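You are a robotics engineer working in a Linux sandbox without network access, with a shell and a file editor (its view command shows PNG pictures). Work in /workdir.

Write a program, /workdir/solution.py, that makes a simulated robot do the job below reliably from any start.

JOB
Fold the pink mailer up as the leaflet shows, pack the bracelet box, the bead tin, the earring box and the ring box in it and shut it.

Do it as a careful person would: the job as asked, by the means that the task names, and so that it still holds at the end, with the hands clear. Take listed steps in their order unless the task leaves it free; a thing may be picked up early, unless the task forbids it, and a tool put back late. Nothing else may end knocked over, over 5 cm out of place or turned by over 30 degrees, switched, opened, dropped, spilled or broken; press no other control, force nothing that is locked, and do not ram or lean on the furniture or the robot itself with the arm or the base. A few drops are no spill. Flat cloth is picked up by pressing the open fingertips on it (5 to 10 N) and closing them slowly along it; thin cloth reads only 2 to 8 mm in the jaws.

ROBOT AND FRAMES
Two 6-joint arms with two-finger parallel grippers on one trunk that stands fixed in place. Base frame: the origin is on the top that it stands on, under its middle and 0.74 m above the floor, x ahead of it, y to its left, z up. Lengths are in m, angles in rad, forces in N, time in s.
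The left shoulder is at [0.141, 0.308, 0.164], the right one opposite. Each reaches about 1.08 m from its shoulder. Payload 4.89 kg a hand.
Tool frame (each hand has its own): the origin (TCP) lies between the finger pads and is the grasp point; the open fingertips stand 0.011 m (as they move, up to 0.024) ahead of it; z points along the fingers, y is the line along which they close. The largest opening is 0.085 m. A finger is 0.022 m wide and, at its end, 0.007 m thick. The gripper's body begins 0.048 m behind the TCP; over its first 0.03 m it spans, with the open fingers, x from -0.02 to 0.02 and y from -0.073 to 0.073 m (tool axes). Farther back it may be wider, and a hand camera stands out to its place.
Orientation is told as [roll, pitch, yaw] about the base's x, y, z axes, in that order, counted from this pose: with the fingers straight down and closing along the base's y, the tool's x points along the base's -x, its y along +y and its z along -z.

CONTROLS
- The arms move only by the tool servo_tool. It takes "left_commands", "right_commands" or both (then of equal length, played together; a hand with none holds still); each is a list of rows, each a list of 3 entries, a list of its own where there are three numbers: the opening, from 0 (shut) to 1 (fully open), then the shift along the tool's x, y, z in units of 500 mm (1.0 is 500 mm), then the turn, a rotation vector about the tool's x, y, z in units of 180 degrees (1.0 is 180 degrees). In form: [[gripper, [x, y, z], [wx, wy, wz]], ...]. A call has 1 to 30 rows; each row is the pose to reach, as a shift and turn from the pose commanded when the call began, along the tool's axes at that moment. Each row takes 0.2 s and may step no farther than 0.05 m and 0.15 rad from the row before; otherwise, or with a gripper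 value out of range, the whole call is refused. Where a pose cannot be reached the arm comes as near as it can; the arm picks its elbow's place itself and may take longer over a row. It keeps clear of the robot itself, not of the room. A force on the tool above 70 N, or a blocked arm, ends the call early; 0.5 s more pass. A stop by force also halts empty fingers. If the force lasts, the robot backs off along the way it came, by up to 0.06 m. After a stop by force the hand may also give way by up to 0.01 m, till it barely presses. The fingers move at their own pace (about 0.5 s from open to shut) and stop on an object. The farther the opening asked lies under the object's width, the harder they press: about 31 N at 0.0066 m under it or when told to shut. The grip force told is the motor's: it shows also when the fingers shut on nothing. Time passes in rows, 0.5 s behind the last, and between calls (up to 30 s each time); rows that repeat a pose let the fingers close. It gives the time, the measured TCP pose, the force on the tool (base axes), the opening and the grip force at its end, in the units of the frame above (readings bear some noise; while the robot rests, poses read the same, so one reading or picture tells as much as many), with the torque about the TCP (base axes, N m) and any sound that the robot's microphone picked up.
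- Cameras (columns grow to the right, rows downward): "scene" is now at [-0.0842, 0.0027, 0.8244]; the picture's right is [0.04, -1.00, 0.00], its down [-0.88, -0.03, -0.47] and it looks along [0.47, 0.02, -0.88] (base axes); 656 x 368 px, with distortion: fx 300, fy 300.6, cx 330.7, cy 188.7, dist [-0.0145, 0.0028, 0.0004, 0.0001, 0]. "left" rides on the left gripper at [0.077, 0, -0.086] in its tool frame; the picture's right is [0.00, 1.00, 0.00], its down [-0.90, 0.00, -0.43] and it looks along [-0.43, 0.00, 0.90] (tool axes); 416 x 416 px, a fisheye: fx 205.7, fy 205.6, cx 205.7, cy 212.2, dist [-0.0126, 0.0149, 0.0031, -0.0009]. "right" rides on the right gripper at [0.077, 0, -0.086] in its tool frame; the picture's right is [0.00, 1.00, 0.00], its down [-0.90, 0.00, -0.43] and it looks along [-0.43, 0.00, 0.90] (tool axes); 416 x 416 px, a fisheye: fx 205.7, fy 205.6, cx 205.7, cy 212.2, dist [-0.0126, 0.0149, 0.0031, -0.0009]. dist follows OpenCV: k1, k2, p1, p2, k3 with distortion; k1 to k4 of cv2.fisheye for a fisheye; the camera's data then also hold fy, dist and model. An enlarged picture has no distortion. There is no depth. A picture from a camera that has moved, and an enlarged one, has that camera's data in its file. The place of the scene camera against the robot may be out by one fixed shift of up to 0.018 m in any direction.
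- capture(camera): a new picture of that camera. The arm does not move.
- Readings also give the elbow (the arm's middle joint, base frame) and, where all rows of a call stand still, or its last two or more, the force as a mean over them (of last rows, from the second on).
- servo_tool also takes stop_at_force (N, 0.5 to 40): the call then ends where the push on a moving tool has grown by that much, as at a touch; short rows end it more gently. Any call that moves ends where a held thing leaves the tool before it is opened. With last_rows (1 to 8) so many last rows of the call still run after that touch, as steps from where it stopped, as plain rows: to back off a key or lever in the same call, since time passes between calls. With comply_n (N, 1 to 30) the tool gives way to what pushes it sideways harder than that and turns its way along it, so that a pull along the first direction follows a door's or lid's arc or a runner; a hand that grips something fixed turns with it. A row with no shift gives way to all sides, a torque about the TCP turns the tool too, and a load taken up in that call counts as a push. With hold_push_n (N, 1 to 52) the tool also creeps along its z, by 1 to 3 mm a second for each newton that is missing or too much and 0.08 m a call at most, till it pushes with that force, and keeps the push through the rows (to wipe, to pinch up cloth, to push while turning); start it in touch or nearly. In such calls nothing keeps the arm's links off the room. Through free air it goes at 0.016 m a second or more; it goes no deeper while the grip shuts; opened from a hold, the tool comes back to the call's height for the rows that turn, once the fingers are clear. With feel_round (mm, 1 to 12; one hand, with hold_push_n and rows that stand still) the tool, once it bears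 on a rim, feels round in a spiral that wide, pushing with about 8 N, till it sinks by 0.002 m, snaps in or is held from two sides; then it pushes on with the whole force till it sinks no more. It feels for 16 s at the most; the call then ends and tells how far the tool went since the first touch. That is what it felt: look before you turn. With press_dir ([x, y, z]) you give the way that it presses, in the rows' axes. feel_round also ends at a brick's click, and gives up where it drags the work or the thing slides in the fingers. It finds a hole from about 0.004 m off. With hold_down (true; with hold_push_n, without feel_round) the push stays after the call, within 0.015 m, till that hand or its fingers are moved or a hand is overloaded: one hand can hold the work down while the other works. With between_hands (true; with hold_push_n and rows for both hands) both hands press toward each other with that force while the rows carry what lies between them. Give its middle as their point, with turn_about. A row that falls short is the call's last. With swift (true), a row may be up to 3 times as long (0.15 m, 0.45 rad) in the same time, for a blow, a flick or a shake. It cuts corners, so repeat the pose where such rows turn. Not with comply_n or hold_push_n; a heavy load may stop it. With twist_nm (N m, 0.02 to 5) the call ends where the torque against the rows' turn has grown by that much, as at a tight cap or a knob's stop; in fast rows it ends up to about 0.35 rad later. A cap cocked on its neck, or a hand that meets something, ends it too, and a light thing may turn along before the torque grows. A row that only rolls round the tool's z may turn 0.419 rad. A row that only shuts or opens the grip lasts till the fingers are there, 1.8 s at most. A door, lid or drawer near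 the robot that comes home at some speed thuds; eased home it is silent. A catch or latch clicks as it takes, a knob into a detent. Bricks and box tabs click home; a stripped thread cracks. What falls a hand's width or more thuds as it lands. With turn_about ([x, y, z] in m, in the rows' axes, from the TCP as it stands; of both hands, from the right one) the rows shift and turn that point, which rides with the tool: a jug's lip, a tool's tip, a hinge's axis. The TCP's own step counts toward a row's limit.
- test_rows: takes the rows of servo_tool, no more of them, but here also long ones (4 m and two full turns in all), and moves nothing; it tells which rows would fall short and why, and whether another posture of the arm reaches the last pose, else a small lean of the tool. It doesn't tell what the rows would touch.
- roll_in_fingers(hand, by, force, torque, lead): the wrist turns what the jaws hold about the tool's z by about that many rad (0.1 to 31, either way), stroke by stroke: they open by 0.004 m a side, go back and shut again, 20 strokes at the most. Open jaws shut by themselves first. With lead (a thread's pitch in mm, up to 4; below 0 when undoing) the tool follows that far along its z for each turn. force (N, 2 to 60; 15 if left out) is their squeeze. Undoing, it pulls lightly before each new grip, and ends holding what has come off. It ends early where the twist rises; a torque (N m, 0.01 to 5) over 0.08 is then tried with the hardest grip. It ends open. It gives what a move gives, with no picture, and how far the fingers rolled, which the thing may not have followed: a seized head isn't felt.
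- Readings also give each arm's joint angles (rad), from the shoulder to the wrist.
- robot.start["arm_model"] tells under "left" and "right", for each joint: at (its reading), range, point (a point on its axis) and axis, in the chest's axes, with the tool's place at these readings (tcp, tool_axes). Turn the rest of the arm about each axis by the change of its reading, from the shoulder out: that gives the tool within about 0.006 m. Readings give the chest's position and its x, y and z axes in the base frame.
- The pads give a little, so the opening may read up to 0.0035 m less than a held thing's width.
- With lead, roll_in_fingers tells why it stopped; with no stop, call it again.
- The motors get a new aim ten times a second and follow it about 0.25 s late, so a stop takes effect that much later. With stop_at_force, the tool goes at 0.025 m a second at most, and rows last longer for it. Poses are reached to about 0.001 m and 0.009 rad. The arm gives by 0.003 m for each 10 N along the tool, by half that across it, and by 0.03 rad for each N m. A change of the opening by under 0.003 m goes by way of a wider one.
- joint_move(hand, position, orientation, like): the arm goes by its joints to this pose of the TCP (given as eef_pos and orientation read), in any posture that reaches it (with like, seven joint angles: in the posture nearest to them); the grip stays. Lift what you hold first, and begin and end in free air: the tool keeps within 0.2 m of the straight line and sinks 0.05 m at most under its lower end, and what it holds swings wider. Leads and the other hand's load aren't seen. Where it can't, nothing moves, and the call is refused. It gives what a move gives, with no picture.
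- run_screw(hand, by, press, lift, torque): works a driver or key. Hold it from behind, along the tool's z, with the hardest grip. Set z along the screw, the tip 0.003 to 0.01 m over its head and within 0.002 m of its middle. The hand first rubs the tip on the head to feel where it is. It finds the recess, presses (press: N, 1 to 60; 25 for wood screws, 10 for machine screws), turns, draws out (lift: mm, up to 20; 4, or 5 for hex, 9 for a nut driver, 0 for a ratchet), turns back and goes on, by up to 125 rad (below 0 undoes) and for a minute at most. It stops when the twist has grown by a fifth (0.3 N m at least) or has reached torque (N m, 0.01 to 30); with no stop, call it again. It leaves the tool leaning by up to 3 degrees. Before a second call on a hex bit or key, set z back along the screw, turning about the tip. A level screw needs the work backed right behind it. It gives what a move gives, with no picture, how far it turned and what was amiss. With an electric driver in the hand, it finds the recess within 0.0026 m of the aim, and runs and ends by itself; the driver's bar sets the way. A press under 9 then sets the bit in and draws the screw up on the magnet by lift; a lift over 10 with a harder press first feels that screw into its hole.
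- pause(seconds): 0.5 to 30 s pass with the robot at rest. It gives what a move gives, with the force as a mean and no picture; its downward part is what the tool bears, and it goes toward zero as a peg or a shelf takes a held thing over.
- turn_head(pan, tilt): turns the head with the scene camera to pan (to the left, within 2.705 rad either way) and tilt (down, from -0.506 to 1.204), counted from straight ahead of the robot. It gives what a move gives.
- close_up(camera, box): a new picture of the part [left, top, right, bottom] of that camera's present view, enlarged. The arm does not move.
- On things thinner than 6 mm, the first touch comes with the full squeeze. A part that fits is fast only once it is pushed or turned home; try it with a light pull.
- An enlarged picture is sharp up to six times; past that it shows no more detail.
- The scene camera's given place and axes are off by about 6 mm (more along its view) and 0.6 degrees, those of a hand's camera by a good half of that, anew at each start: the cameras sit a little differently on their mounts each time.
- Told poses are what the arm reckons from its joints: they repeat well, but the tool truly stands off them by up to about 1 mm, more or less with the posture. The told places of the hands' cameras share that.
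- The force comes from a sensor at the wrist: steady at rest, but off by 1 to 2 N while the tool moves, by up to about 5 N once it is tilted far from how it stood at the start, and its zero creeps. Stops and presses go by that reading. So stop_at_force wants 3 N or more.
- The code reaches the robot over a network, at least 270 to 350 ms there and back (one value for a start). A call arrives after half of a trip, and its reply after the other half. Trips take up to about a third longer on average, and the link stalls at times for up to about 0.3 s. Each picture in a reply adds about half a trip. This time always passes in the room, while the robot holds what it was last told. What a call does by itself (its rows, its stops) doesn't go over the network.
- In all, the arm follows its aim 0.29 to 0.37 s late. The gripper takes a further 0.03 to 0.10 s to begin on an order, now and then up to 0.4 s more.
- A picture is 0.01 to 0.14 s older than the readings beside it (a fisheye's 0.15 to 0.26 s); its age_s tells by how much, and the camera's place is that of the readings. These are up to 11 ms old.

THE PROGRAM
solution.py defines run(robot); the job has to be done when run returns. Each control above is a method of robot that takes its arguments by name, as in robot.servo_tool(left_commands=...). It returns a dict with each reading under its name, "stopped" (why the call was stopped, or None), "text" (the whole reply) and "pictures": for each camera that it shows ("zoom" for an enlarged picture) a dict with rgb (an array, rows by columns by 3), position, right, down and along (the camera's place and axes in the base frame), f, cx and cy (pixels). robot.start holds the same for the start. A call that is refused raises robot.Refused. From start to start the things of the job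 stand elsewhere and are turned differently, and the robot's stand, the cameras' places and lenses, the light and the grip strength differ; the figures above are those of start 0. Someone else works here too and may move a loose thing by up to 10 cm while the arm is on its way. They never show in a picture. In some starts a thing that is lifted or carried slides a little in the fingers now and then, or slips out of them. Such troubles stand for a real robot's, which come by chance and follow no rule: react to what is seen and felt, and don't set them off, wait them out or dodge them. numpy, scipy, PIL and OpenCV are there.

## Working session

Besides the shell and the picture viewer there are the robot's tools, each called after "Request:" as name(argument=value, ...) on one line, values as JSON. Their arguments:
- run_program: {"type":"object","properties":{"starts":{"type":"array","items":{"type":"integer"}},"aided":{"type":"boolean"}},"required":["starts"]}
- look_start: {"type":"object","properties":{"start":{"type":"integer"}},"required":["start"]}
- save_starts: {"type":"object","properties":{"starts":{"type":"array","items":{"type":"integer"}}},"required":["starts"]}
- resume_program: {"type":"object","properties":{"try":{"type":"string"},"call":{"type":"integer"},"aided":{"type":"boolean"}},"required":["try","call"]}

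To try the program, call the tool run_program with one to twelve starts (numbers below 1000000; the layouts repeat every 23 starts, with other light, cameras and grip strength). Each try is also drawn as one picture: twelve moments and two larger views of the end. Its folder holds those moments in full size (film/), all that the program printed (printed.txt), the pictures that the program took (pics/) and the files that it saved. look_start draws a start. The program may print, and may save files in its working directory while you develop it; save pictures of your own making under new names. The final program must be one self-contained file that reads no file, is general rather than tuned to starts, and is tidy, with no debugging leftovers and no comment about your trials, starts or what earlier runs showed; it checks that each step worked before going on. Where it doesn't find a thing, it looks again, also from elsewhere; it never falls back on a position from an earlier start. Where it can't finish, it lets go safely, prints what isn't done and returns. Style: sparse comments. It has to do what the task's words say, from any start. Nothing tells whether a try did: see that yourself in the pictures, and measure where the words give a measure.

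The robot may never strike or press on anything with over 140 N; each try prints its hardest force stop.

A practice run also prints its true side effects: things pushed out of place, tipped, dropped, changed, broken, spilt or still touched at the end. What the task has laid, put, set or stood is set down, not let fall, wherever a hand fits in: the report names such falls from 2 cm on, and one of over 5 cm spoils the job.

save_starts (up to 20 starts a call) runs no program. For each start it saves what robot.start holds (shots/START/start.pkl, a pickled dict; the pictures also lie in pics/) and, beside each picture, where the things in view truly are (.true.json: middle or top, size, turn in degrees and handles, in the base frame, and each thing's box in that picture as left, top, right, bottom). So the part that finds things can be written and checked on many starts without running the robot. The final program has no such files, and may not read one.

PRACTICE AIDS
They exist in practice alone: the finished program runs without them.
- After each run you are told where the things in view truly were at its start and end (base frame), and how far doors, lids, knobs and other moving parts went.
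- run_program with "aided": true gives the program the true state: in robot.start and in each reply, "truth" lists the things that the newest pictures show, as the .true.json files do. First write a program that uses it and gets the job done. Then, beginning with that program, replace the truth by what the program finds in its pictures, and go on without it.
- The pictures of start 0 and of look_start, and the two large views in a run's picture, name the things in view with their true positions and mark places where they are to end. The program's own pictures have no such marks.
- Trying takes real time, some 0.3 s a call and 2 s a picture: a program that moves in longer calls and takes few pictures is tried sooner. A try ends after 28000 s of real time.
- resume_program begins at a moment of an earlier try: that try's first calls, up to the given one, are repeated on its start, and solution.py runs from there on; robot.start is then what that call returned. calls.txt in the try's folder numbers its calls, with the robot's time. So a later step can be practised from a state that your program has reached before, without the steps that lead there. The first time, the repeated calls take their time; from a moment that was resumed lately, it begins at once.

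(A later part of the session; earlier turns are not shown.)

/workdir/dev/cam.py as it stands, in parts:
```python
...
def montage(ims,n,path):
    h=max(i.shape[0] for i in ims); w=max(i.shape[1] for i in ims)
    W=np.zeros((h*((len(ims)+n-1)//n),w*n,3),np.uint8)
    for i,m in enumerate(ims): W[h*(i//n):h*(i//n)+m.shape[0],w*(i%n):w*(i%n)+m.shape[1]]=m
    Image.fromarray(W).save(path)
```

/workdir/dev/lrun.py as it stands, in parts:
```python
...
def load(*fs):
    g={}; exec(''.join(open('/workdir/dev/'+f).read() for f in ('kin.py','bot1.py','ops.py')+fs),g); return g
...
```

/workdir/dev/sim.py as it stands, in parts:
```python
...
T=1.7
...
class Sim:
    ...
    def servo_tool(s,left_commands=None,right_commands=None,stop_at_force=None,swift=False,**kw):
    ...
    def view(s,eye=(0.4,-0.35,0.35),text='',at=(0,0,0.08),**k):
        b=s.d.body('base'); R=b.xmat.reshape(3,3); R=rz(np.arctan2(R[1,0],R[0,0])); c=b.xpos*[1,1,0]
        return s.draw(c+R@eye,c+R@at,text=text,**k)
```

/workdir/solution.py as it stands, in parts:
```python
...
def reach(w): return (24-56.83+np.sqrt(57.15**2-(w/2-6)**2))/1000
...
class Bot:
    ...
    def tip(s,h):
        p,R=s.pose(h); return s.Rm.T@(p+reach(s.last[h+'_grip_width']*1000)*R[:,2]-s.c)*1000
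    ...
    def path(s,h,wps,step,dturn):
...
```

```bash
cd /workdir && mkdir -p src && cat > src/a_geometry.py <<'EOF'
"""Folds the pink mailer, packs the four things in it and shuts it. Lengths are in mm, angles in degrees."""
import cv2
import numpy as np
from scipy import ndimage, optimize
from scipy.spatial import cKDTree
from scipy.spatial.transform import Rotation

HANDS = ('left', 'right')
OTHER = {'left': 'right', 'right': 'left'}
X, Y, Z = np.eye(3)
DOWN = np.diag([-1., 1., -1.])
FLIP_Y = np.array([1., -1., 1.])


class Failed(Exception):
    """A step cannot be done."""


def sin(a):
    return np.sin(np.radians(a))


def cos(a):
    return np.cos(np.radians(a))


def atan2(y, x):
    return np.degrees(np.arctan2(y, x))


def wrap(a, period=360):
    return (a + period / 2) % period - period / 2


def about(axis, a):
    """Rotations by the angles a about the x, y or z axis."""
    i, j = (axis + 1) % 3, (axis + 2) % 3
    R = np.zeros(np.shape(a) + (3, 3))
    R[..., axis, axis] = 1
    R[..., i, i] = R[..., j, j] = cos(a)
    R[..., j, i] = sin(a)
    R[..., i, j] = -sin(a)
    return R


def rx(a):
    return about(0, a)


def ry(a):
    return about(1, a)


def rz(a):
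    return about(2, a)


def rotvec(R):
    return cv2.Rodrigues(np.ascontiguousarray(R))[0].ravel()


def tool(camera, lean=0, toward=0):
    """Fingers down, the camera toward one azimuth and the wrist leaning toward another."""
    return rz(toward) @ ry(lean) @ rz(camera - toward + 180) @ DOWN


def tip_ahead(opening):
    return np.sqrt(57.15 ** 2 - (opening / 2 - 6) ** 2) - 32.83


class Pose:
    """A hand's fingertips, axes and opening."""

    def __init__(self, tip, R, opening=0):
        self.tip, self.R, self.opening = np.asarray(tip, float), R, opening

    @property
    def tcp(self):
        return self.tip - tip_ahead(self.opening) * self.R[:, 2]

    def shifted(self, x=0, y=0, z=0):
        return Pose(self.tip + (x, y, z), self.R, self.opening)

    def at(self, z):
        return self.shifted(z=z - self.tip[2])

    def opened(self, opening):
        return Pose(self.tip, self.R, opening)

    def mirrored(self, sx=1, sy=1):
        s = np.array([sx, sy, 1.])
        return Pose(self.tip * s, s[:, None] * self.R * (1, sx * sy, 1), self.opening)

    def placed(self, place):
        """From the frame that lies at place (x, y, yaw) to the frame around it."""
        R = rz(place[2])
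        return Pose(R @ self.tip + (place[0], place[1], 0), R @ self.R, self.opening)

    def seen_from(self, place):
        return self.shifted(-place[0], -place[1]).placed((0, 0, -place[2]))

    def toward(self, other, u):
        turn = cv2.Rodrigues(u * rotvec(self.R.T @ other.R))[0]
        return Pose(self.tip + u * (other.tip - self.tip), self.R @ turn,
                    self.opening + u * (other.opening - self.opening))


def to_base(points, place):
    return np.asarray(points, float) @ rz(place[2]).T + (place[0], place[1], 0)


def to_local(points, place):
    return (np.asarray(points, float) - (place[0], place[1], 0)) @ rz(place[2])


def line(a, b, spacing):
    a, b = np.asarray(a, float), np.asarray(b, float)
    return np.linspace(a, b, int(np.ceil(np.linalg.norm(b - a) / spacing)) + 1)


def in_steps(poses, step, turn=8):
    """The poses after the first, with more between them."""
    out = []
    for a, b in zip(poses, poses[1:]):
        angle = np.degrees(np.linalg.norm(rotvec(a.R.T @ b.R)))
        way = max(np.linalg.norm(b.tip - a.tip), np.linalg.norm(b.tcp - a.tcp) * min(1, step / 40))
        n = int(np.ceil(max(way / step, angle / turn, abs(b.opening - a.opening) / min(30, 1.5 * step), 0.5) - 1e-6))
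        out += [a.toward(b, i / n) for i in range(1, n + 1)]
    return out


# The arms. The left one mirrors the right.

ARM_BASE = np.array([60., -420., 164.])
TOOL_ZERO = np.array([[-1., 0, 0], [0, 0, 1], [0, 1, 0]])
JOINT_MIN = np.array([-170, -95, 2, -66, 15, -175])
JOINT_MAX = np.array([170, 112, 164, 273, 165, 175])


def links(hand, q):
    """Points along the arm and the axes of its links, for rows of joint angles."""
    R1 = rz(q[:, 0])
    upper, lower = (R1 @ ry(q[:, 1]))[..., 2], (R1 @ ry(q[:, 1] + q[:, 2]))[..., 2]
    R4 = R1 @ ry(q[:, 1] + q[:, 2] - q[:, 3])
    R = R4 @ rx(-q[:, 4]) @ ry(q[:, 5]) @ TOOL_ZERO
    side, cross = R1[..., 1], R4[..., 0]
    shoulder = ARM_BASE + 138 * side
    elbow = ARM_BASE + 7 * side + 425 * upper
    forearm = elbow + 392 * lower
    wrist = forearm + 127 * side + 100 * cross
    parts = [shoulder, elbow, forearm, wrist, side, upper, lower, cross]
    if hand == 'left':
        return [p * FLIP_Y for p in parts] + [FLIP_Y[:, None] * R * FLIP_Y]
    return parts + [R]


def forward(hand, q, opening):
    parts = links(hand, q)
    return [Pose(wrist + (242 + tip_ahead(w)) * R[:, 2], R, w)
            for wrist, R, w in zip(parts[3], parts[-1], np.broadcast_to(opening, len(q)))]


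def inverse(hand, tcp, R):
    """Rows of joint angles with the elbow up; nan where a pose is out of reach."""
    if hand == 'left':
        tcp, R = tcp * FLIP_Y, FLIP_Y[:, None] * R * FLIP_Y
    w = tcp - 242 * R[..., 2] - ARM_BASE
    with np.errstate(invalid='ignore'):
        out = np.sqrt(w[:, 0] ** 2 + w[:, 1] ** 2 - 134 ** 2)
        q1 = wrap(atan2(w[:, 1], w[:, 0]) - atan2(134, out))
        R = rz(-q1) @ R
        q5 = np.degrees(np.arccos(np.clip(R[:, 1, 2], -1, 1)))
        pitch = atan2(-R[:, 0, 2], -R[:, 2, 2])
        a, b = out - 100 * cos(pitch), w[:, 2] + 100 * sin(pitch)
        q3 = np.degrees(np.arccos((a * a + b * b - 425 ** 2 - 392 ** 2) / (2 * 425 * 392)))
    q2 = atan2(a, b) - atan2(392 * sin(q3), 425 + 392 * cos(q3))
    E = rx(q5) @ ry(-pitch) @ R @ TOOL_ZERO.T
    return np.stack([q1, q2, q3, q2 + q3 - pitch, q5, atan2(E[:, 0, 2], E[:, 0, 0])], -1)


def joints(hand, poses):
    return inverse(hand, np.array([p.tcp for p in poses]), np.array([p.R for p in poses]))


# Balls that fill an arm: (place along the link, radius).
SHOULDER = [(-60, 62), (-20, 62), (20, 62)]
UPPER_ARM = [(s, 52) for s in range(70, 400, 50)]
ELBOW = [(20, 57), (80, 57), (140, 57)]
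FOREARM = [(s, 41) for s in range(60, 380, 40)]
WRIST_1 = [(s, 42) for s in (-20, 15, 50, 85, 120)]
WRIST_2 = [(-110, 42), (-70, 42), (-35, 42)]
BARREL = [(s, 41) for s in (-20, 10, 45, 80, 110, 135)]
MOUNTS = [((-38, 0, -96), 22), ((80, 0, -96), 22), ((52, 0, -110), 12), ((0, 20, -65), 22), ((0, -20, -65), 22)]
FINGER = [(4, 8, 11), (5, 24, 12), (16, 46, 17)]
ARM_BALLS = SHOULDER + UPPER_ARM + ELBOW + FOREARM + WRIST_1 + WRIST_2 + BARREL
RADII = np.array([b[-1] for b in ARM_BALLS + MOUNTS] + 2 * [18] + 2 * [f[-1] for f in FINGER], float)
INBOARD = len(SHOULDER + UPPER_ARM)
OUTBOARD = len(SHOULDER + UPPER_ARM + ELBOW + FOREARM + WRIST_1)
GRIPPER = len(ARM_BALLS) - 3
FINGERS = len(RADII) - 2 * len(FINGER)


def balls(hand, q, opening):
    shoulder, elbow, forearm, wrist, side, upper, lower, cross, R = links(hand, q)
    w = np.broadcast_to(opening, len(q))[:, None]
    along, across = R[..., 2], R[..., 1]
    tcp = wrist + 242 * along
    out = [start + s * way for group, start, way in (
        (SHOULDER, shoulder, side), (UPPER_ARM, shoulder, upper), (ELBOW, elbow, side), (FOREARM, elbow, lower),
        (WRIST_1, forearm, side), (WRIST_2, wrist, cross), (BARREL, wrist, along)) for s, _ in group]
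    out += [tcp + R @ np.array(p, float) for p, _ in MOUNTS]
    out += [tcp + s * (45 + 0.15 * w) * across - 55 * along for s in (1, -1)]
    out += [tcp + s * (w / 2 + y) * across + (tip_ahead(w) - z) * along for s in (1, -1) for y, z, _ in FINGER]
    return np.stack(out, 1)


def gaps(a, radii_a, b, radii_b):
    """For each row, the least gap between two sets of balls."""
    square = (a * a).sum(-1)[..., :, None] + (b * b).sum(-1)[..., None, :] - 2 * a @ np.swapaxes(b, -1, -2)
    return (np.sqrt(np.maximum(square, 0)) - radii_a[:, None] - radii_b).min((-1, -2))


POST = [(line((0, 0, 10), (0, 0, 40), 15), 47), (line((-50, 0, 80), (50, 0, 80), 20), 28),
        (line((20, 0, 100), (-130, 0, 800), 25), 26), (line((-100, 0, 820), (-84, 0, 824), 20), 55)]
POST_BALLS = np.vstack([p for p, _ in POST])
POST_RADII = np.concatenate([np.full(len(p), r, float) for p, r in POST])
PEDESTAL = {hand: line((60, y, 20), (60, y, 184), 45) for hand, y in zip(HANDS, (420, -420))}
PEDESTAL_RADII = np.array([75., 62, 62, 62, 62])
EOF
cat > dev/cal.py <<'EOF'
import pickle
def run(robot):
    rng=np.random.default_rng(0); out=[]; r=robot.start
    def cur(h): return np.array(r[h+'_eef_pos'])*1000,Rotation.from_euler('xyz',r[h+'_orientation']).as_matrix()@DOWN
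    def rows(h,P):
        p,R=cur(h); return [[0.0,(R.T@(q.tcp-p)/500).tolist(),(rotvec(R.T@q.R)/np.pi).tolist()] for q in P]
    def now(h): p,R=cur(h); return inverse(h,p[None],R[None])[0]
    def goto(h,P):
        nonlocal r
        a=now(h); b=joints(h,[P])[0]; L=forward(h,np.linspace(a,b,41)[1:],0)
        for i in range(0,40,20): r=robot.servo_tool(**{h+'_commands':rows(h,L[i:i+20])})
    def parts(h,q):
        B=balls(h,q,0); o=balls(OTHER[h],now(OTHER[h])[None],0)
        return np.stack([gaps(B[:,OUTBOARD-5:],RADII[OUTBOARD-5:],B[:,:INBOARD],RADII[:INBOARD]),gaps(B[:,OUTBOARD-5:],RADII[OUTBOARD-5:],PEDESTAL[h],PEDESTAL_RADII),gaps(B,RADII,POST_BALLS,POST_RADII),gaps(B,RADII,o,RADII)],-1)
    def probe(h,k,n):
        done=0
        while done<n:
            P=Pose((rng.uniform(-100,420),rng.uniform(-400,100) if k<3 else rng.uniform(-300,100),rng.uniform(0,120)),tool(rng.uniform(0,360),rng.choice([0,25,45]),rng.uniform(0,360)),0)
            q=joints(h,[P])
            if not ((q>JOINT_MIN+2)&(q<JOINT_MAX-1)).all(): continue
            g=parts(h,q)[0]
            if not (-8<g[k]<45 and g.argmin()==k): continue
            Q=np.linspace(now(h),q[0],13)[1:]
            if parts(h,Q).min()<g[k]-1: continue
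            try: t=robot.test_rows(**{h+'_commands':rows(h,forward(h,Q,0))})['text']
            except robot.Refused as e: t='refused '+str(e)
            out.append((h,k,q[0],now(OTHER[h]),g,t)); done+=1
    goto('right',Pose((400,-330,300),tool(180)))
    probe('right',0,50); probe('right',2,50)
    goto('left',Pose((400,250,300),tool(180)))
    probe('left',2,50)
    goto('right',Pose((250,-160,20),tool(180)))
    probe('left',3,80)
    pickle.dump(out,open('cal.pkl','wb'))
EOF
cat src/a_geometry.py dev/cal.py > solution.py; python3 - <<'EOF'
import sys; sys.path.insert(0,'dev')
import kin, numpy as np
g={}; exec(open('src/a_geometry.py').read(),g)
for h in ('left','right'):
    P=g['Pose']((250,-100,30),g['tool'](40,30,100),20); q=g['joints'](h,[P]); print(q, np.degrees(kin.inverse(h,P.tcp/1000,P.R))); F=g['forward'](h,q,20)[0]; print(F.tip,abs(F.R-P.R).max())
print(g['tool'](0), len(g['RADII']), g['balls']('left',q,0).shape, len(g['PEDESTAL']['left']))
EOF
```

```text
[[ 48.31763387  18.6309066  134.70312886 179.49935445  74.7753168
  -88.12450624]] [ 48.31763387  18.6309066  134.70312886 179.49935445  74.7753168
 -88.12450624]
[ 250. -100.   30.] 1.1102230246251565e-16
[[  53.51867007   12.96584773  122.7657116   114.05086165  111.25842095
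  -162.36497173]] [  53.51867007   12.96584773  122.7657116   114.05086165  111.25842095
 -162.36497173]
[ 250. -100.   30.] 1.6653345369377348e-16
[[ 1.0000000e+00 -1.2246468e-16  0.0000000e+00]
 [-1.2246468e-16 -1.0000000e+00  0.0000000e+00]
 [ 0.0000000e+00  0.0000000e+00 -1.0000000e+00]] 48 (1, 48, 3) 5
```

Request:
run_program(starts=[12])

```text
start 12: the program ran to its end; ended at 104 s after 236 calls; force stops 0; side effects: none; picture: runs/015_start12/film.png
truly, at the start (base frame, m): pink mailer middle [0.247, -0.132, 0.001], turned 93.0 degrees; bracelet box middle [0.273, 0.222, 0.016], turned -104.0 degrees; pink mailer inside top [0.243, -0.133, 0.002], turned 93.0 degrees; bead tin middle [0.198, 0.238, 0.017], turned -107.0 degrees; earring box middle [0.12, 0.255, 0.017], turned -98.0 degrees; ring box middle [0.042, 0.273, 0.017], turned -106.0 degrees; pink mailer right front ear middle [0.327, -0.02, 0.001], turned to -0.0 degrees (shut 90.0, open 0.0); pink mailer front wall middle [0.334, -0.128, 0.001], turned to 0.0 degrees (shut 90.0, open 0.0); pink mailer right outer wall middle [0.242, -0.016, 0.001], turned to -0.0 degrees (shut 90.0, open 0.0); pink mailer right wall top middle [0.24, 0.018, 0.001], turned to 0.0 degrees (shut 90.0, open 0.0); pink mailer left front ear middle [0.338, -0.236, 0.001], turned to -0.0 degrees (shut 90.0, open 0.0); pink mailer right inner wall middle [0.239, 0.051, 0.001], turned to 0.0 degrees (shut 90.0, open 0.0); pink mailer left outer wall middle [0.253, -0.249, 0.001], turned to -0.0 degrees (shut 90.0, open 0.0); pink mailer right back ear middle [0.157, -0.028, 0.001], turned to 0.0 degrees (shut 90.0, open 0.0); pink mailer back wall middle [0.16, -0.137, 0.001], turned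 to -0.0 degrees (shut 90.0, open 0.0); pink mailer left wall top middle [0.255, -0.283, 0.001], turned to 0.0 degrees (shut 90.0, open 0.0)
truly, at the end (base frame, m): pink mailer middle [0.247, -0.132, 0.001], turned 93.0 degrees; bracelet box middle [0.273, 0.222, 0.016], turned -104.0 degrees; pink mailer inside top [0.243, -0.133, 0.002], turned 93.0 degrees; bead tin middle [0.198, 0.238, 0.017], turned -107.0 degrees; earring box middle [0.12, 0.255, 0.017], turned -98.0 degrees; ring box middle [0.042, 0.273, 0.017], turned -106.0 degrees; pink mailer left outer wall middle [0.253, -0.249, 0.001], turned to -0.0 degrees (shut 90.0, open 0.0); pink mailer front wall middle [0.334, -0.128, 0.001], turned to 0.0 degrees (shut 90.0, open 0.0); pink mailer back wall middle [0.16, -0.137, 0.001], turned to -0.0 degrees (shut 90.0, open 0.0); pink mailer left front ear middle [0.338, -0.236, 0.001], turned to -0.0 degrees (shut 90.0, open 0.0); pink mailer left back ear middle [0.167, -0.244, 0.001], turned to 0.0 degrees (shut 90.0, open 0.0); pink mailer left wall top middle [0.255, -0.283, 0.001], turned to 0.0 degrees (shut 90.0, open 0.0); pink mailer right outer wall middle [0.242, -0.016, 0.001], turned to -0.0 degrees (shut 90.0, open 0.0); pink mailer left inner wall middle [0.256, -0.315, 0.001], turned to 0.0 degrees (shut 90.0, open 0.0); pink mailer right front ear middle [0.327, -0.02, 0.001], turned to -0.0 degrees (shut 90.0, open 0.0); pink mailer right back ear middle [0.157, -0.028, 0.001], turned to 0.0 degrees (shut 90.0, open 0.0)
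truly, parts that move: pink mailer right front ear turns from 90 (shut) to 0 (open) degrees: -0 at the start, -0 to -0 on the way, -0 at the end; pink mailer front wall turns from 90 (shut) to 0 (open) degrees: 0 at the start, 0 to 0 on the way, 0 at the end; pink mailer right outer wall turns from 90 (shut) to 0 (open) degrees: -0 at the start, -0 to -0 on the way, -0 at the end; pink mailer right wall top turns from 90 (shut) to 0 (open) degrees: 0 at the start, 0 to 0 on the way, 0 at the end; pink mailer left front ear turns from 90 (shut) to 0 (open) degrees: -0 at the start, -0 to -0 on the way, -0 at the end; pink mailer right inner wall turns from 90 (shut) to 0 (open) degrees: 0 at the start, 0 to 0 on the way, 0 at the end; pink mailer left outer wall turns from 90 (shut) to 0 (open) degrees: -0 at the start, -0 to -0 on the way, -0 at the end; pink mailer right back ear turns from 90 (shut) to 0 (open) degrees: 0 at the start, 0 to 0 on the way, 0 at the end
```

```bash
cd /workdir && python3 - <<'EOF'
import pickle,glob,re,numpy as np
out=pickle.load(open(sorted(glob.glob('runs/*/cal.pkl'))[-1],'rb'))
for key in sorted({(o[0],o[1]) for o in out}):
    L=sorted([(o[4][o[1]],o[5]) for o in out if (o[0],o[1])==key])
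    print(key,' '.join('%.0f%s'%(g,'' if 'every row' in t else '!') for g,t in L))
    print('   ',[t[:200] for g,t in L if 'every row' not in t][-2:])
EOF
```

```text
('left', 2) -7 -6 -5 -4 -4 -3! -3 -3 -2 0! 4! 5 6 6! 7 9 9 10 10 10! 12 12 13 15 15 16 17 18 19! 20 20 24 25 26 27 28 32 32 33 33 34 37 39 40 40 40 40 41 43! 45
    ['left hand would fall short: row 11, 12 (row 11: joint 6 at its end (1 is at the shoulder); short by 0.007 m and 0.733 rad; another posture of the arm reaches the last pose)', 'left hand would fall short: row 10, 11, 12 (row 10: joint 6 at its end (1 is at the shoulder); short by 0.008 m and 0.75 rad; another posture of the arm reaches the last pose)']
('left', 3) -8 -6! -6 -4 -3 -3 -3 -2 -1 -0 -0 -0 -0 1 2 3 3! 3 4 4 5 6 6! 6 7! 7 7 9 10 13! 13! 13 13! 15 15 16 16 17 17! 17 17! 17 19 20 20! 20 20 22 22 22 23 24 25 25 26 26 27 27 28 28 29 30 31! 32 32! 35 35 36 36 37 37 37 37 38 39 41 42 44 44 45
    ['left hand would fall short: row 10, 11, 12 (row 10: joint 6 at its end (1 is at the shoulder); short by 0.007 m and 0.75 rad; another posture of the arm reaches the last pose)', 'left hand would fall short: row 12 (row 12: joint 6 at its end (1 is at the shoulder); short by 0.006 m and 0.471 rad; another posture of the arm reaches the last pose)']
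('right', 0) -7! -4! -3! -1! 0! 4! 4! 5! 6! 7! 7! 7! 7! 7! 8! 9! 9! 10! 12! 13! 14! 16! 16! 18! 19! 20! 20 22! 22 23! 24! 24 26 26! 28 29! 29 29 30 30 35 38 38 39 39 39 40 42 44 45
    ["right hand would fall short: row 12 (row 12: the arm would meet the robot's body; short by 0.01 m and 0.035 rad; no clear posture reaches the last pose from here; it does with the tool turned by [0.07", "right hand would fall short: row 12 (row 12: the arm would meet the robot's body; short by 0.008 m and 0.017 rad; no clear posture reaches the last pose from here; it does with the tool turned by [-0."]
('right', 2) -7! -6 -5 -3! -2 -2 -1 -1 -0! 2 4! 6 7 8 10 11 11 12 13 13! 13! 13 15 15 15 15! 17 17 18 18 19 19 21 26 27 27 29 30 31 31 32 32 33 33 33 34 35 38 39 40
    ['right hand would fall short: row 9, 10, 11, 12 (row 9: joint 6 at its end (1 is at the shoulder); short by 0.008 m and 0.803 rad; another posture of the arm reaches the last pose)', 'right hand would fall short: row 12 (row 12: joint 6 at its end (1 is at the shoulder); short by 0.008 m and 1.012 rad; another posture of the arm reaches the last pose)']
```

```bash
cd /workdir && python3 - <<'EOF'
import pickle,glob,re,numpy as np
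out=pickle.load(open(sorted(glob.glob('runs/*/cal.pkl'))[-1],'rb'))
np.set_printoptions(precision=0,suppress=True,linewidth=200)
for h in ('left','right'):
    print(h,'j6 fail',np.sort([o[2][5] for o in out if o[0]==h and 'joint 6' in o[5]]))
    print(h,'ok',np.sort([o[2][5] for o in out if o[0]==h and 'every row' in o[5]])[[0,1,2,3,-4,-3,-2,-1]])
for o in out:
    if 'every row' not in o[5] and 'joint 6' not in o[5] and (o[1]!=0 or o[4][0]>15): print(o[0],o[1],o[2],o[4],re.search(r'\(row.*?rad',o[5]).group(0)[8:])
s=pickle.load(open('shots/12/start.pkl','rb'))
print([j['range'] for j in s['arm_model']['right']['joints']] if 'joints' in s['arm_model']['right'] else s['arm_model']['right'].keys())
EOF
```

```text
left j6 fail [-170. -170. -167. -162. -155. -153. -143. -143. -141. -135. -131.]
left ok [-130. -125. -115. -115.  157.  163.  165.  169.]
right j6 fail [-170. -169. -147. -128. -126. -116.]
right ok [-131. -128. -104.  -99.  149.  156.  164.  164.]
right 0 [  -2.   -0.  161.  177.   47. -140.] [ 23.  26. 181. 396.]  the arm would meet the robot's body; short by 0.014 m and 0.105 rad
right 0 [ 35. -54. 159. 104.  90. -98.] [ 18.  32. 166. 422.]  the arm would meet the robot's body; short by 0.007 m and 0.035 rad
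right 0 [ 55. -35. 160. 108.  71.  95.] [ 29.  29. 112. 405.]  the arm would meet the robot's body; short by 0.008 m and 0.017 rad
right 0 [ 77. -11. 152.  96.  98. 112.] [ 19.  30.  76. 375.]  the arm would meet the robot's body; short by 0.02 m and 0.052 rad
right 0 [ 52. -64. 160. 106. 113. -76.] [ 16.  23. 187. 454.]  the arm would meet the robot's body; short by 0.01 m and 0.07 rad
right 0 [117. -55. 157.  96. 114. 143.] [ 16.  24. 258. 546.]  the arm would meet the robot's body; short by 0.032 m and 0.087 rad
right 0 [ 69. -38. 150.  92. 106. -46.] [ 22.  30. 119. 391.]  the arm would meet the robot's body; short by 0.004 m and 0.017 rad
right 0 [ 54. -31. 160. 111.  72. 172.] [ 26.  28.  81. 372.]  the arm would meet the robot's body; short by 0.01 m and 0.035 rad
right 0 [ 33.  34. 162. 235.  65.  -2.] [ 24.  27.  89. 271.]  the arm would meet the robot's body; short by 0.025 m and 0.052 rad
right 2 [  77.  -11.  132.   99.   79. -118.] [157. 199.  -3. 257.]  the arm would meet the robot's body; short by 0.014 m and 1.693 rad
right 2 [ 67.  31. 101.  87.  95. 100.] [281. 326.  13.  22.]  the arm would meet the other arm; short by 0.008 m and 0.017 rad
right 2 [ 41.  -9. 155. 129.  48. 174.] [ 61.  64.   4. 268.]  the arm would meet the robot's body; short by 0.026 m and 0.122 rad
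left 2 [ 67.  -2. 162. 205.  97. 111.] [ 20.  22.   4. 232.]  the arm would meet the robot's body; short by 0.029 m and 0.087 rad
left 2 [ 89.  20.  99. 119.  90. -15.] [284. 418.  -3.  15.]  the arm would meet the other arm; short by 0.062 m and 0.122 rad
left 2 [ 47.   3. 137. 107.  58. 119.] [167. 191.   6. 164.]  the arm would meet the robot's body; short by 0.009 m and 0.035 rad
left 2 [  79.   18.  103.   98.   83. -115.] [278. 385.   0.  26.]  the arm would meet the robot's body; short by 0.038 m and 4.014 rad
left 3 [ 53.  43.  72. 115.  90.  14.] [309. 553. 119.   7.]  the arm would meet the other arm; short by 0.004 m and 0.0 rad
left 3 [ 63.  14. 108. 101.  77.  43.] [269. 368.  28.   3.]  the arm would meet the other arm; short by 0.038 m and 0.035 rad
left 3 [  54.   28.   87.  115.   90. -156.] [295. 481. 133.  -6.]  the arm would meet the other arm; short by 0.026 m and 3.037 rad
left 3 [ 54.  44.  66. 111.  90. -22.] [313. 575. 109.   6.]  the arm would meet the other arm; short by 0.017 m and 0.035 rad
dict_keys(['at', 'range', 'point', 'axis', 'slides', 'tcp', 'tool_axes'])
```

```bash
cd /workdir
cat > src/b_mailer.py <<'EOF'


# The mailer, in its own frame: x to its right, y toward the lid.

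def rectangle(x0, x1, y0, y1):
    return [(x0, y0), (x1, y0), (x1, y1), (x0, y1)]


def cut_blank():
    """name: (parent, outline, a point of the crease, its direction), parents first."""
    ear = [(83.5, 57.4), (131, 57.6), (135, 62), (135, 100), (110, 114), (83.5, 116.5)]
    wing = [(78, 120), (88, 122), (97, 127), (108, 136), (120, 149), (131, 167), (131, 204.5), (78, 223)]
    tuck = [(-73, 227.6), (73, 227.6), (73, 268), (68, 279), (57, 284.6), (-57, 284.6), (-68, 279), (-73, 268)]
    notch = [(10.5 * cos(a), 10.5 * sin(a) - 117.7) for a in range(0, 181, 30)]
    front = [(-83.5, -56), (83.5, -56), (83.5, -117.7)] + notch + [(-83.5, -117.7)]
    panels = {'base': (None, rectangle(-85.8, 85.8, -56, 56), (0, 0), X),
              'front': ('base', front, (0, -56), -X),
              'back': ('base', rectangle(-83.5, 83.5, 56, 118), (0, 56), X),
              'lid': ('back', rectangle(-78, 78, 118, 227.6), (0, 118), X),
              'tuck': ('lid', tuck, (0, 227.6), X)}
    for s in (1, -1):
        for name, parent, outline, x in (
                ('front ear', 'front', [(x, -y) for x, y in ear], 83.5), ('back ear', 'back', ear, 83.5),
                ('wing', 'lid', wing, 78), ('outer', 'base', rectangle(85.8, 147.8, -56.6, 56.6), 85.8),
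                ('top', ('outer', s), rectangle(147.8, 152.8, -54.5, 54.5), 147.8),
                ('inner', ('top', s), [(152.8, -54.5), (213.7, -52), (213.7, 52), (152.8, 54.5)], 152.8)):
            panels[name, s] = (parent, [(s * x, y) for x, y in outline], (s * x, 0), -s * Y)
    return panels


PANELS = cut_blank()


def panel_frames(angles):
    frames = {None: (np.eye(3), Z * 0.9)}
    for name, (parent, _, point, axis) in PANELS.items():
        R, t = frames[parent]
        turn = cv2.Rodrigues(np.radians(angles.get(name, 0)) * axis)[0]
        point = np.append(point, 0)
        frames[name] = (R @ turn, t + R @ (point - turn @ point))
    return frames


def outlines(angles):
    frames = panel_frames(angles)
    return {name: np.array(PANELS[name][1]) @ frames[name][0][:, :2].T + frames[name][1] for name in PANELS}


def filled(outline, spacing=14):
    outline = np.array(outline, np.float32)
    rim = np.vstack([line(a, b, spacing)[:-1] for a, b in zip(outline, np.roll(outline, -1, 0))])
    grid = np.stack(np.meshgrid(*map(np.arange, outline.min(0), outline.max(0), (spacing, spacing))), -1).reshape(-1, 2)
    return np.vstack([rim] + [p for p in grid if cv2.pointPolygonTest(outline, tuple(map(float, p)), True) > 4])


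PANEL_POINTS = {name: filled(panel[1]) for name, panel in PANELS.items()}


def surface(angles):
    frames = panel_frames(angles)
    return np.vstack([points @ frames[name][0][:, :2].T + frames[name][1] for name, points in PANEL_POINTS.items()])
EOF
cat > src/c_motion.py <<'EOF'


# Moving the arms.

def own_room(hand, q, B):
    """For each row, the room to spare against the joints' ends, the arm itself, the post and the table."""
    outer, radii = B[:, OUTBOARD - 5:], RADII[OUTBOARD - 5:]
    room = np.min([
        10 * np.minimum(q - JOINT_MIN, JOINT_MAX - q).min(1),
        gaps(outer, radii, B[:, :INBOARD], RADII[:INBOARD]) - 28,
        gaps(outer, radii, PEDESTAL[hand], PEDESTAL_RADII) - 28,
        gaps(B, RADII, POST_BALLS, POST_RADII) - 16,
        (B[:, :GRIPPER, 2] - RADII[:GRIPPER]).min(1) - 40], 0)
    return np.nan_to_num(room, nan=-999)


def room_to(tree, B, radii=RADII):
    distance = tree.query(np.nan_to_num(B), distance_upper_bound=160)[0]
    return (np.minimum(distance, 160) - radii).min(-1)


def room_between(A, B):
    """Arm against arm; two grippers may come closer than the links."""
    return np.minimum.reduce([gaps(A[:, :GRIPPER], RADII[:GRIPPER], B, RADII) - 22,
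                              gaps(A, RADII, B[:, :GRIPPER], RADII[:GRIPPER]) - 22,
                              gaps(A[:, GRIPPER:], RADII[GRIPPER:], B[:, GRIPPER:], RADII[GRIPPER:]) - 4])


def joint_line(a, b):
    return np.linspace(a, b, int(np.ceil(np.abs((b - a) * (2, 2, 2, 1, 1, 0.7)).max() / 4)) + 2)


class Arms:
    def __init__(self, robot):
        self.robot, self.reply = robot, robot.start
        self.aim = {hand: self.pose(hand) for hand in HANDS}
        self.random = np.random.default_rng(0)

    def call(self, control, **arguments):
        reply = getattr(self.robot, control)(**arguments)
        if 'left_eef_pos' in reply:
            self.reply = reply
        return reply

    def pose(self, hand):
        R = Rotation.from_euler('xyz', self.reply[hand + '_orientation']).as_matrix() @ DOWN
        opening = np.clip(1000 * self.reply[hand + '_grip_width'], 0, 85)
        return Pose(1000 * np.array(self.reply[hand + '_eef_pos']) + tip_ahead(opening) * R[:, 2], R, opening)

    def force(self, hand):
        return np.array(self.reply[hand + '_wrist_force'])

    def balls(self, hand):
        return balls(hand, joints(hand, [self.aim[hand]]), self.aim[hand].opening)

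    def play(self, paths, **options):
        """Plays rows of poses for one hand or both. Returns what the microphone and the stops told."""
        count = max(map(len, paths.values()))
        paths = {hand: path + path[-1:] * (count - len(path)) for hand, path in paths.items()}
        text, done = '', 0
        while done < count:
            rows = {hand: [] for hand in paths}
            for i in range(done, min(count, done + 30)):
                turns = {hand: rotvec(self.aim[hand].R.T @ path[i].R) for hand, path in paths.items()}
                if max(map(np.linalg.norm, turns.values())) > 2.4:
                    break
                for hand, path in paths.items():
                    shift = self.aim[hand].R.T @ (path[i].tcp - self.aim[hand].tcp) / 500
                    grip = float(np.clip(path[i].opening / 85, 0, 1))
                    rows[hand].append([grip, shift.tolist(), (turns[hand] / np.pi).tolist()])
                done = i + 1
            reply = self.call('servo_tool', **{hand + '_commands': r for hand, r in rows.items()}, **options)
            text += reply['text']
            for hand, path in paths.items():
                self.aim[hand] = path[done - 1]
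            if reply['stopped'] or 'out of reach' in reply['text']:
                for hand in HANDS if reply['stopped'] else paths:
                    now, opening = self.pose(hand), self.aim[hand].opening
                    self.aim[hand] = Pose(now.tcp + tip_ahead(opening) * now.R[:, 2], now.R, opening)
                if reply['stopped'] and 'stop_at_force' in options:
                    break
                raise Failed('a move fell short: %s' % (reply['stopped'] or 'out of reach'))
        return text

    def move(self, hand, poses, step=40, turn=8, **options):
        return self.play({hand: in_steps([self.aim[hand]] + list(poses), step, turn)}, **options)

    def route(self, hand, goal, obstacles, other):
        """Joint angles of a free way to the goal, or None."""
        def room(q):
            B = balls(hand, q, opening)
            return np.min([own_room(hand, q, B), room_between(B, other) - 6, room_to(obstacles, B) - 14], 0)

        def free(a, b):
            return room(joint_line(a, b)).min() > least

        def length(*q):
            return sum(np.linalg.norm((b - a) * (1, 1, 1, 0.6, 0.6, 0.35)) for a, b in zip(q, q[1:]))

        start = self.aim[hand]
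        opening = max(start.opening, goal.opening)
        a, b = joints(hand, [start, goal])
        least = min(0, room(np.array([a, b])).min() - 3)
        if least < -40:
            return None
        if free(a, b):
            return [a, b]
        above = [joints(hand, [p.at(max(z, p.tip[2])) for z in (150, 220, 300)]) for p in (start, goal)]
        middle = np.vstack(above + [(a + b) / 2])
        middle = middle[np.isfinite(middle).all(1)]
        for spread in (0, 12, 25, 40):
            picks = middle[self.random.integers(len(middle), size=60)]
            vias = picks + spread * self.random.normal(size=picks.shape) if spread else middle
            vias = vias[room(vias) > 0]
            firsts, lasts = [v for v in vias if free(a, v)], [v for v in vias if free(v, b)]
            ways = sorted(([a, u, v, b] for u in firsts for v in lasts), key=lambda way: length(*way))
            for way in ways[:60]:
                if free(way[1], way[2]):
                    return way
        return None

    def rows_along(self, hand, way, opening):
        q = np.vstack([np.linspace(a, b, int(np.abs(b - a).max() * 2) + 2) for a, b in zip(way, way[1:])])
        poses = forward(hand, q, np.linspace(self.aim[hand].opening, opening, len(q)))
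        rows = [self.aim[hand]]
        for before, pose in zip(poses, poses[1:]):
            if np.linalg.norm(pose.tcp - rows[-1].tcp) > 48 or np.linalg.norm(rotvec(rows[-1].R.T @ pose.R)) > 0.147:
                rows.append(before)
        return rows[1:] + poses[-1:]

    def travel(self, hand, goal, obstacles):
        way = self.route(hand, goal, obstacles, self.balls(OTHER[hand]))
        if way is None:
            raise Failed('no free way for the %s arm' % hand)
        self.play({hand: self.rows_along(hand, way, goal.opening)})
EOF
cat > dev/x.py <<'EOF'

# ---- practice harness
import time, pickle
LOG=open('log.txt','w')
def log(*a): print(*a,file=LOG,flush=True)
np.set_printoptions(precision=1,suppress=True,linewidth=200)
RESUME=None
NAMES={'front wall':'front','back wall':'back','lid':'lid','tuck flap':'tuck'}
for _n,_s in (('right',1),('left',-1)):
    for _a,_b in (('front ear','front ear'),('back ear','back ear'),('lid wing','wing'),('outer wall','outer'),('wall top','top'),('inner wall','inner')): NAMES[_n+' '+_a]=(_b,_s)
class Bot(Arms):
    hook=None
    def __init__(s,robot):
        s.n=0; s.T={}; s.t0=time.time(); s.states={}; s.angles={}; s.texts=[]; s.robot=robot; s.moved=HANDS; s.seen={}
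        if RESUME:
            st=pickle.loads(RESUME); s.n=st['n']; s.T=st['T']; s.angles=st['angles']; s.reply=st['reply']; s.random=np.random.default_rng(0)
            s.aim={h:Pose(*v) for h,v in st['aim'].items()}; s.place=st['place']; s.note(robot.start)
        else: Arms.__init__(s,robot); s.note(robot.start); s.fix()
    def call(s,c,**kw):
        r=Arms.call(s,c,**kw); s.n+=1; s.note(r); s.texts.append(r['text']); return r
    def note(s,r):
        s.seen={t['name']:t for t in r.get('truth',[])}; s.T.update(s.seen)
        for n,t in s.seen.items():
            if 'now' in t: s.angles[NAMES[n[12:]]]=t['now']
    def true(s): m=s.T['pink mailer']; return np.array([m['centre'][0]*1000,m['centre'][1]*1000,m['yaw']])
    def fix(s): s.place=s.true()
    def show(s,tag=''):
        ab=lambda n:''.join(w[0] for w in n.split()[2:]); m=s.T['pink mailer']; t=s.true()
        log(s.n,tag,'t%.0f/%.0f'%(s.reply['clock'],time.time()-s.t0),'[%.0f %.0f %.0f %.0f]'%(*to_local(np.array(m['centre'])*1000,s.place),wrap(t[2]-s.place[2])),m.get('tilt') or '',
            ' '.join('%s=%.0f'%(ab(n),t['now']) for n,t in sorted(s.seen.items()) if 'now' in t and abs(t['now']-s.said.get(n,0))>1.5),
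            '|',*['%s%s F%s'%(h[0],np.round(s.pose(h).seen_from(s.place).tip).astype(int),np.round(s.force(h)@rz(s.place[2]),1)) for h in s.moved])
        for n,t in s.seen.items():
            if 'now' in t and abs(t['now']-s.said.get(n,0))>1.5: s.said[n]=t['now']
        for l in dict.fromkeys('\n'.join(s.texts).split('\n')):
            if l and not l.startswith(('clock','left_','right_','chest','head','left joints','right joints','stops so')): log('    >',l[:190])
        s.texts=[]
        s.states[s.n]=dict(n=s.n,T=dict(s.T),angles=dict(s.angles),place=s.place,reply={k:v for k,v in s.reply.items() if k not in('pictures','truth')},aim={h:(p.tip,p.R,p.opening) for h,p in s.aim.items()}); pickle.dump(s.states,open('states.pkl','wb'))
        if s.hook: s.hook(tag)
    said={}
    def go(s,tag,step=40,turn=8,left=None,right=None,**kw):
        P={h:in_steps([s.aim[h]]+[p.placed(s.place) for p in w],step,turn) for h,w in (('left',left),('right',right)) if w}; s.moved=list(P)
        for h in P:
            q=joints(h,P[h]); B=balls(h,q,np.array([p.opening for p in P[h]])); r=own_room(h,q,B).min(),room_between(B,s.balls(OTHER[h])).min() if len(P)==1 else 99
            if min(r)<0: log('    tight',tag,h,'own %.0f other %.0f'%r)
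        try: return s.play(P,**kw)
        finally: s.show(tag)
    def do(s,tag,h,poses,step=40,**kw): return s.go(tag,step,**{h:list(poses)},**kw)
    def to(s,tag,h,pose,base=False):
        pts=to_base(surface(s.angles),s.place); s.moved=[h]
        try: s.travel(h,pose if base else pose.placed(s.place),cKDTree(np.vstack([pts]+s.extra)))
        finally: s.show(tag)
    extra=[]
    def park(s,h): s.to('park',h,Pose((380,400 if h=='left' else -400,330),tool(180),s.aim[h].opening),True)
    def here(s,h): return s.aim[h].seen_from(s.place)
    def wait(s,t,tag='wait'): s.call('pause',seconds=t); s.show(tag)
    def snap(s,cam): s.call('capture',camera=cam)
    def zoom(s,size=190,at=(0,0,60)):
        p=s.robot.start['pictures'].get('scene') if not RESUME else None
        if p is None: p=dict(position=[-0.0842,0.0027,0.8244],right=[0.04,-1,0],down=[-0.88,-0.03,-0.47],along=[0.47,0.02,-0.88],f=300,cx=330,cy=188)
        d=to_base(at,s.place)/1000-p['position']; z=d@p['along']; u,v=p['cx']+p['f']*(d@p['right'])/z,p['cy']+p['f']*(d@p['down'])/z
        s.call('close_up',camera='scene',box=[int(u-size/2),int(v-size*0.28),int(u+size/2),int(v+size*0.28)])
EOF
cat > dev/o1.py <<'EOF'
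def spun(W,a): return [p.placed((0,0,a)) for p in W]
def mirror(W,sx=1,sy=1): return [p.mirrored(sx,sy) for p in W]
def face(u,z,lean=0,roll=0,yaw=0,w=51,v=0):
    R=ry(lean)@rz(yaw)@rx(roll)@tool(0)
    return Pose(np.array([u,v,z])+11*R[:,0],R,w)
def chain(hinge,lengths,angles):
    a=np.cumsum(angles); return hinge+np.dot(lengths,cos(a)),np.dot(lengths,sin(a))
def catch(E,d=1.2):
    s=lambda a:30*sin(a)
    W=[face(E+4,.3,0,0,3)]+2*[face(E+s(3)-d,.3,0,0,3)]+[face(E+s(3)-d-.1,.3+s(3),0,3,3)]+2*[face(E+s(3)-d-.3,.3+s(6),0,6,3)]
    return W+[face(E-d-.2,.3+s(6),0,6,0)]+2*[face(E+s(3)-d-.3,.3+s(6),0,6,-3)]
def follow(hinge,lengths,shapes):
    W=[]
    for *A,t in shapes:
        u,z=chain(hinge,lengths,A); W.append(face(u+1.57-6*sin(t),z-6*cos(t),t,0,-3))
    return W
def hold(b,H,p):
    b.to('to hold',H,p.at(110)); b.do('hold',H,[p.at(6)]); b.do('press',H,[p.at(-3)]*2,3)
def release(b,H): b.do('up',H,[b.here(H).at(110)])
OVER=[face(56,50,45),face(30,43,45),face(14,28,45)]
def front(b,W,H):
    hold(b,H,Pose((0,40,0),tool(90),50)); S=lambda P:spun(P,-90)
    b.to('above',W,S([face(128,60)])[0]); b.do('down',W,S([face(128,3)]))
    b.do('lift',W,S(catch(117.7)+follow(56,[60.5],[(10,3),(15,9),(20,15),(25,21),(30,25),(37,25),(45,25)])),10)
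    b.do('over',W,S([face(78,42,35)]+OVER),10)
    b.do('off',W,S([face(50,55,45),face(120,100,25)]),25); release(b,H)
def back(b,W,H):
    hold(b,H,Pose((0,-30,0),tool(-90,15,-90),50)); S=lambda P:spun(P,90); arc=lambda r,a,t:face(56+r*cos(a),r*sin(a),t)
    b.to('above',W,S([face(296,60)])[0]); b.do('down',W,S([face(296,3)]))
    b.do('catch',W,S(catch(284.6)),10)
    b.do('raise',W,S(follow(56,[62,109.6,57],[(0,0,14,3),(1,3,15,9),(4,6,16,15),(9,10,17,21),(16,15,17,25),(28,23,18,25),(42,33,19,25)])),15)
    b.do('slide',W,S([face(132,160,35),arc(136,58,40)]),15)
    b.do('swing',W,S([arc(138,70,40),arc(139,82,40),arc(140,94,40),arc(140,106,40)]),15)
    b.do('slide2',W,S([arc(140,85,42),arc(138,62,45),face(112,60,45),face(100,30,45)]),15)
    b.do('push',W,S([face(80,42,45),OVER[0]]),10)
    b.do('over',W,S(OVER[1:]),10)
    b.do('off',W,S([face(50,50,45),face(120,50,45),face(190,80,45),face(260,200,30)]),25); release(b,H)
def drag(b,H,place,cam=-90,z=-2):
    p=Pose((0,0,z),tool(cam),80); b.to('to drag',H,p.at(110)); b.do('down',H,[p.at(6)]); b.do('press',H,[p]*2,3)
    q=p.placed(place).seen_from(b.place); b.do('drag',H,[q],12,turn=4); log('aim',q.tip,wrap(place[2]-b.place[2])); b.do('up',H,[q.at(110)]); b.fix()
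def ear(b,W,sx,sy):
    M=lambda P:mirror(P,sx,sy); R=tool(0,40,0); R2=tool(-35,30,-35)
    b.to('to ear',W,M([Pose((190,95,70),R)])[0])
    b.do('ear0',W,M([Pose((150,95,25),R),Pose((118,95,15),R)]),25)
    b.do('ear1',W,M([Pose((112,60,15),R),Pose((104,25,15),R)]),12)
    b.do('ear2',W,M([Pose((78,18,17),R2),Pose((58,24,17),R2)]),12)
    b.do('off',W,M([Pose((100,5,20),R2),Pose((170,0,70),R)]),25)
def side(b,W,sx):
    M=lambda P:mirror(P,sx)
    b.to('to side',W,M([face(226,60)])[0]); b.do('down',W,M([face(226,3)]))
    b.do('catch',W,M(catch(215.5)),10)
    b.do('raise',W,M(follow(85.8,[62,5,62.7],[(0,7,7,3),(4,9,9,9),(10,10,10,15),(18,12,12,21),(28,14,14,25),(42,18,18,25)])),12)
    b.do('push',W,M([face(120,80,30),face(80,78,30)]),12)
    b.do('off',W,M([face(190,90,25)]),25)
def jaw(x,z,w,lean):
    """by the inner finger's pad tip"""
    return Pose(np.array([x,0,z])+w/2*ry(lean)@X,tool(-90,lean,0),w)
def roll(b,W,sx):
    M=lambda P:mirror(P,sx)
    b.to('to roll',W,M([jaw(215,75,50,25)])[0])
    b.do('roll1',W,M([jaw(120,80,50,25),jaw(75,78,50,25)]),15)
    b.do('roll2',W,M([jaw(50,72,42,25)]),8)
    b.do('roll3',W,M([jaw(52,50,36,15)]),8)
    b.do('roll4',W,M([jaw(62,35,25,5)]),6)
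    b.do('roll5',W,M([jaw(79,30,8,0)]+3*[Pose((83.3,0,30),tool(-90),0)]),6)
    b.do('open',W,M([Pose((83.3,0,30),tool(-90),25),Pose((83.3,0,100),tool(-90),25)]),20)
EOF
cat > dev/r1.py <<'EOF'
def run(robot,hook=None):
    b=Bot(robot); b.hook=hook
    drag(b,'right',(290,-150,90),cam=90)
    front(b,'left','right'); b.park('right')
    back(b,'right','left'); b.park('left')
    hold(b,'right',Pose((-45,0,0),tool(180),30))
    ear(b,'left',1,-1); ear(b,'left',1,1); side(b,'left',1); roll(b,'left',1)
    release(b,'right'); b.park('left'); b.park('right'); b.zoom()
EOF
cat > dev/lrun.py <<'EOF'
import sys,time,glob; sys.path.insert(0,'/workdir/dev')
import sim; from sim import Sim; from cam import montage
def source(*fs): return ''.join(open('/workdir/'+f).read() for f in ['src/a_geometry.py','src/b_mailer.py','src/c_motion.py','dev/x.py']+['dev/'+f for f in fs])
def load(*fs):
    g={}; exec(compile(source(*fs),'prog','exec'),g); return g
def film(s,tags,eye=(0.4,-0.35,0.35),**k):
    ims=[]
    def hook(t):
        if tags is None or any(t.startswith(x) for x in tags): ims.append(s.view(eye,t,**k))
    return ims,hook
if __name__=='__main__':
    eye=eval(sys.argv[3]) if len(sys.argv)>3 else (0.15,-0.5,0.3)
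    open('/workdir/solution.py','w').write(source(*sys.argv[1].split(',')))
    g=load(*sys.argv[1].split(',')); s=Sim(12); ims,hook=film(s,sys.argv[2].split(','),eye,at=(0.03,0.0,0.08),w=320,h=260,f=480)
    try: g['run'](s,hook)
    finally:
        if ims: montage(ims,4,'/workdir/m1.png')
EOF
python3 dev/lrun.py o1.py,r1.py ear1,ear2,push,roll,open "(0.25,-0.45,0.3)"; cat log.txt | tail -n +24
```

```text
24 slide t52/7 [-0 -0 1 0]  bw=36 l=39 tf=-0 | r[  0 137 108] F[0.  0.7 0.4]
25 swing t55/7 [-0 -0 1 0]  bw=81 l=43 | r[  0  26 128] F[ 0.   0.7 -0.1]
26 slide2 t59/8 [-0 -0 1 0]  bw=43 l=25 | r[  0 108  22] F[-0.   0.2  0. ]
    > touch lid/right box, right box/tuck flap
27 push t61/8 [-0 -1 1 0]  bw=90 l=23 | r[ 0 64 42] F[-0.   2.  -1.5]
    > touch lid/right box
28 over t63/8 [-0 -2 1 0]  bw=145 lbe=-19 l=-51 rbe=-19 | r[ 0 25 24] F[-0.  10.7 13.2]
    > touch left body/tuck flap, left box/lid
29 off t66/9 [0 -2 1 0]  bw=73 lbe=-0 l=-14 rbe=-0 | r[  0 270 195] F[ 0.  0. -0.]
    > touch left box/lid, lid/right box
30 up t68/9 [0 -2 1 0]   | l[  0 -30 110] F[ 0. -0.  0.]
32 park t74/9 [0 -2 1 0]   | l[548 -94 330] F[ 0. -0.  0.]
33 to hold t78/10 [0 -2 1 0]   | r[-45   0 110] F[ 0.  0. -0.]
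34 hold t80/10 [0 -2 1 0]   | r[-45   0   6] F[ 0.  0. -0.]
35 press t81/10 [0 -2 1 0]   | r[-45   0   2] F[-0.   0.  15.8]
36 to ear t84/10 [0 -2 1 0]   | l[190 -95  70] F[ 0. -0.  0.]
37 ear0 t86/11 [0 -2 1 0]   | l[118 -95  15] F[ 0. -0.  0.]
38 ear1 t88/11 [-0 -1 1 0]  fw=86 rfe=73 | l[104 -25  15] F[ 0.7 -0.4  0.2]
    > touch left back/right front ear
39 ear2 t90/11 [-0 -1 1 0]  fw=80 rfe=138 | l[ 58 -24  17] F[1.1 0.6 0.7]
40 off t93/11 [-0 -1 1 0]  rfe=73 | l[170   0  70] F[ 0. -0. -0.]
41 to ear t94/11 [-0 -1 1 0]   | l[190  95  70] F[ 0. -0. -0.]
    tight ear0 left own -1 other 143
42 ear0 t96/12 [-0 -1 1 0]   | l[118  95  15] F[ 0. -0. -0.]
43 ear1 t98/12 [-0 -2 1 0]  bw=83 rbe=72 | l[104  25  15] F[0.7 0.5 0.2]
    > touch left back/right back ear, lid/right outer
44 ear2 t100/12 [-1 -2 1 -0]  bw=75 rbe=140 rfe=116 | l[58 24 17] F[ 1.9 -0.3  1.5]
    > touch left outer/right front ear
45 off t102/12 [-0 -2 1 -0]  bw=73 rbe=73 rfe=73 | l[170   0  70] F[ 0.  0. -0.]
    > touch left heel/right front ear, left outer/right front ear
46 to side t104/13 [-0 -2 1 -0]   | l[237   0  60] F[ 0.  0. -0.]
47 down t105/13 [-0 -2 1 -0]   | l[237   0   3] F[ 0.  0. -0.]
48 catch t108/13 [-0 -2 1 -0]   | l[227  -1   3] F[ 0.  0. -0.]
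49 raise t111/13 [-0 -2 1 -0]   | l[156  -1  97] F[ 0.  0. -0.]
50 push t114/14 [-0 -2 1 -0]   | l[90  0 73] F[ 0.  0. -0.]
51 off t115/14 [-0 -2 1 -0]   | l[200   0  85] F[ 0.  0. -0.]
52 to roll t118/14 [-0 -2 1 -0]   | l[238   0  64] F[ 0.  0. -0.]
53 roll1 t121/14 [-0 -2 1 -0]   | l[98  0 67] F[ 0.  0. -0.]
54 roll2 t123/15 [-0 -2 1 -0]   | l[69  0 63] F[ 0.  0. -0.]
55 roll3 t124/15 [-0 -2 1 -0]   | l[69  0 45] F[ 0.  0. -0.]
    tight roll4 left own 62 other -4
56 roll4 t126/15 [-0 -2 1 -0]   | l[74  0 34] F[ 0.  0. -0.]
    tight roll5 left own 62 other -2
57 roll5 t128/15 [-0 -2 1 -0]   | l[83  0 30] F[ 0.  0. -0.]
    tight open left own 62 other -2
58 open t129/15 [-0 -2 1 -0]   | l[ 83   0 100] F[ 0.  0. -0.]
    tight up right own 62 other -0
59 up t131/15 [-0 -2 1 -0]   | r[-45   0 110] F[ 0. -0.  0.]
61 park t137/16 [-0 -2 1 -0]   | l[548 -94 330] F[ 0.  0. -0.]
62 park t140/16 [-0 -2 1 -0]   | r[-252  -91  330] F[ 0. -0.  0.]
```

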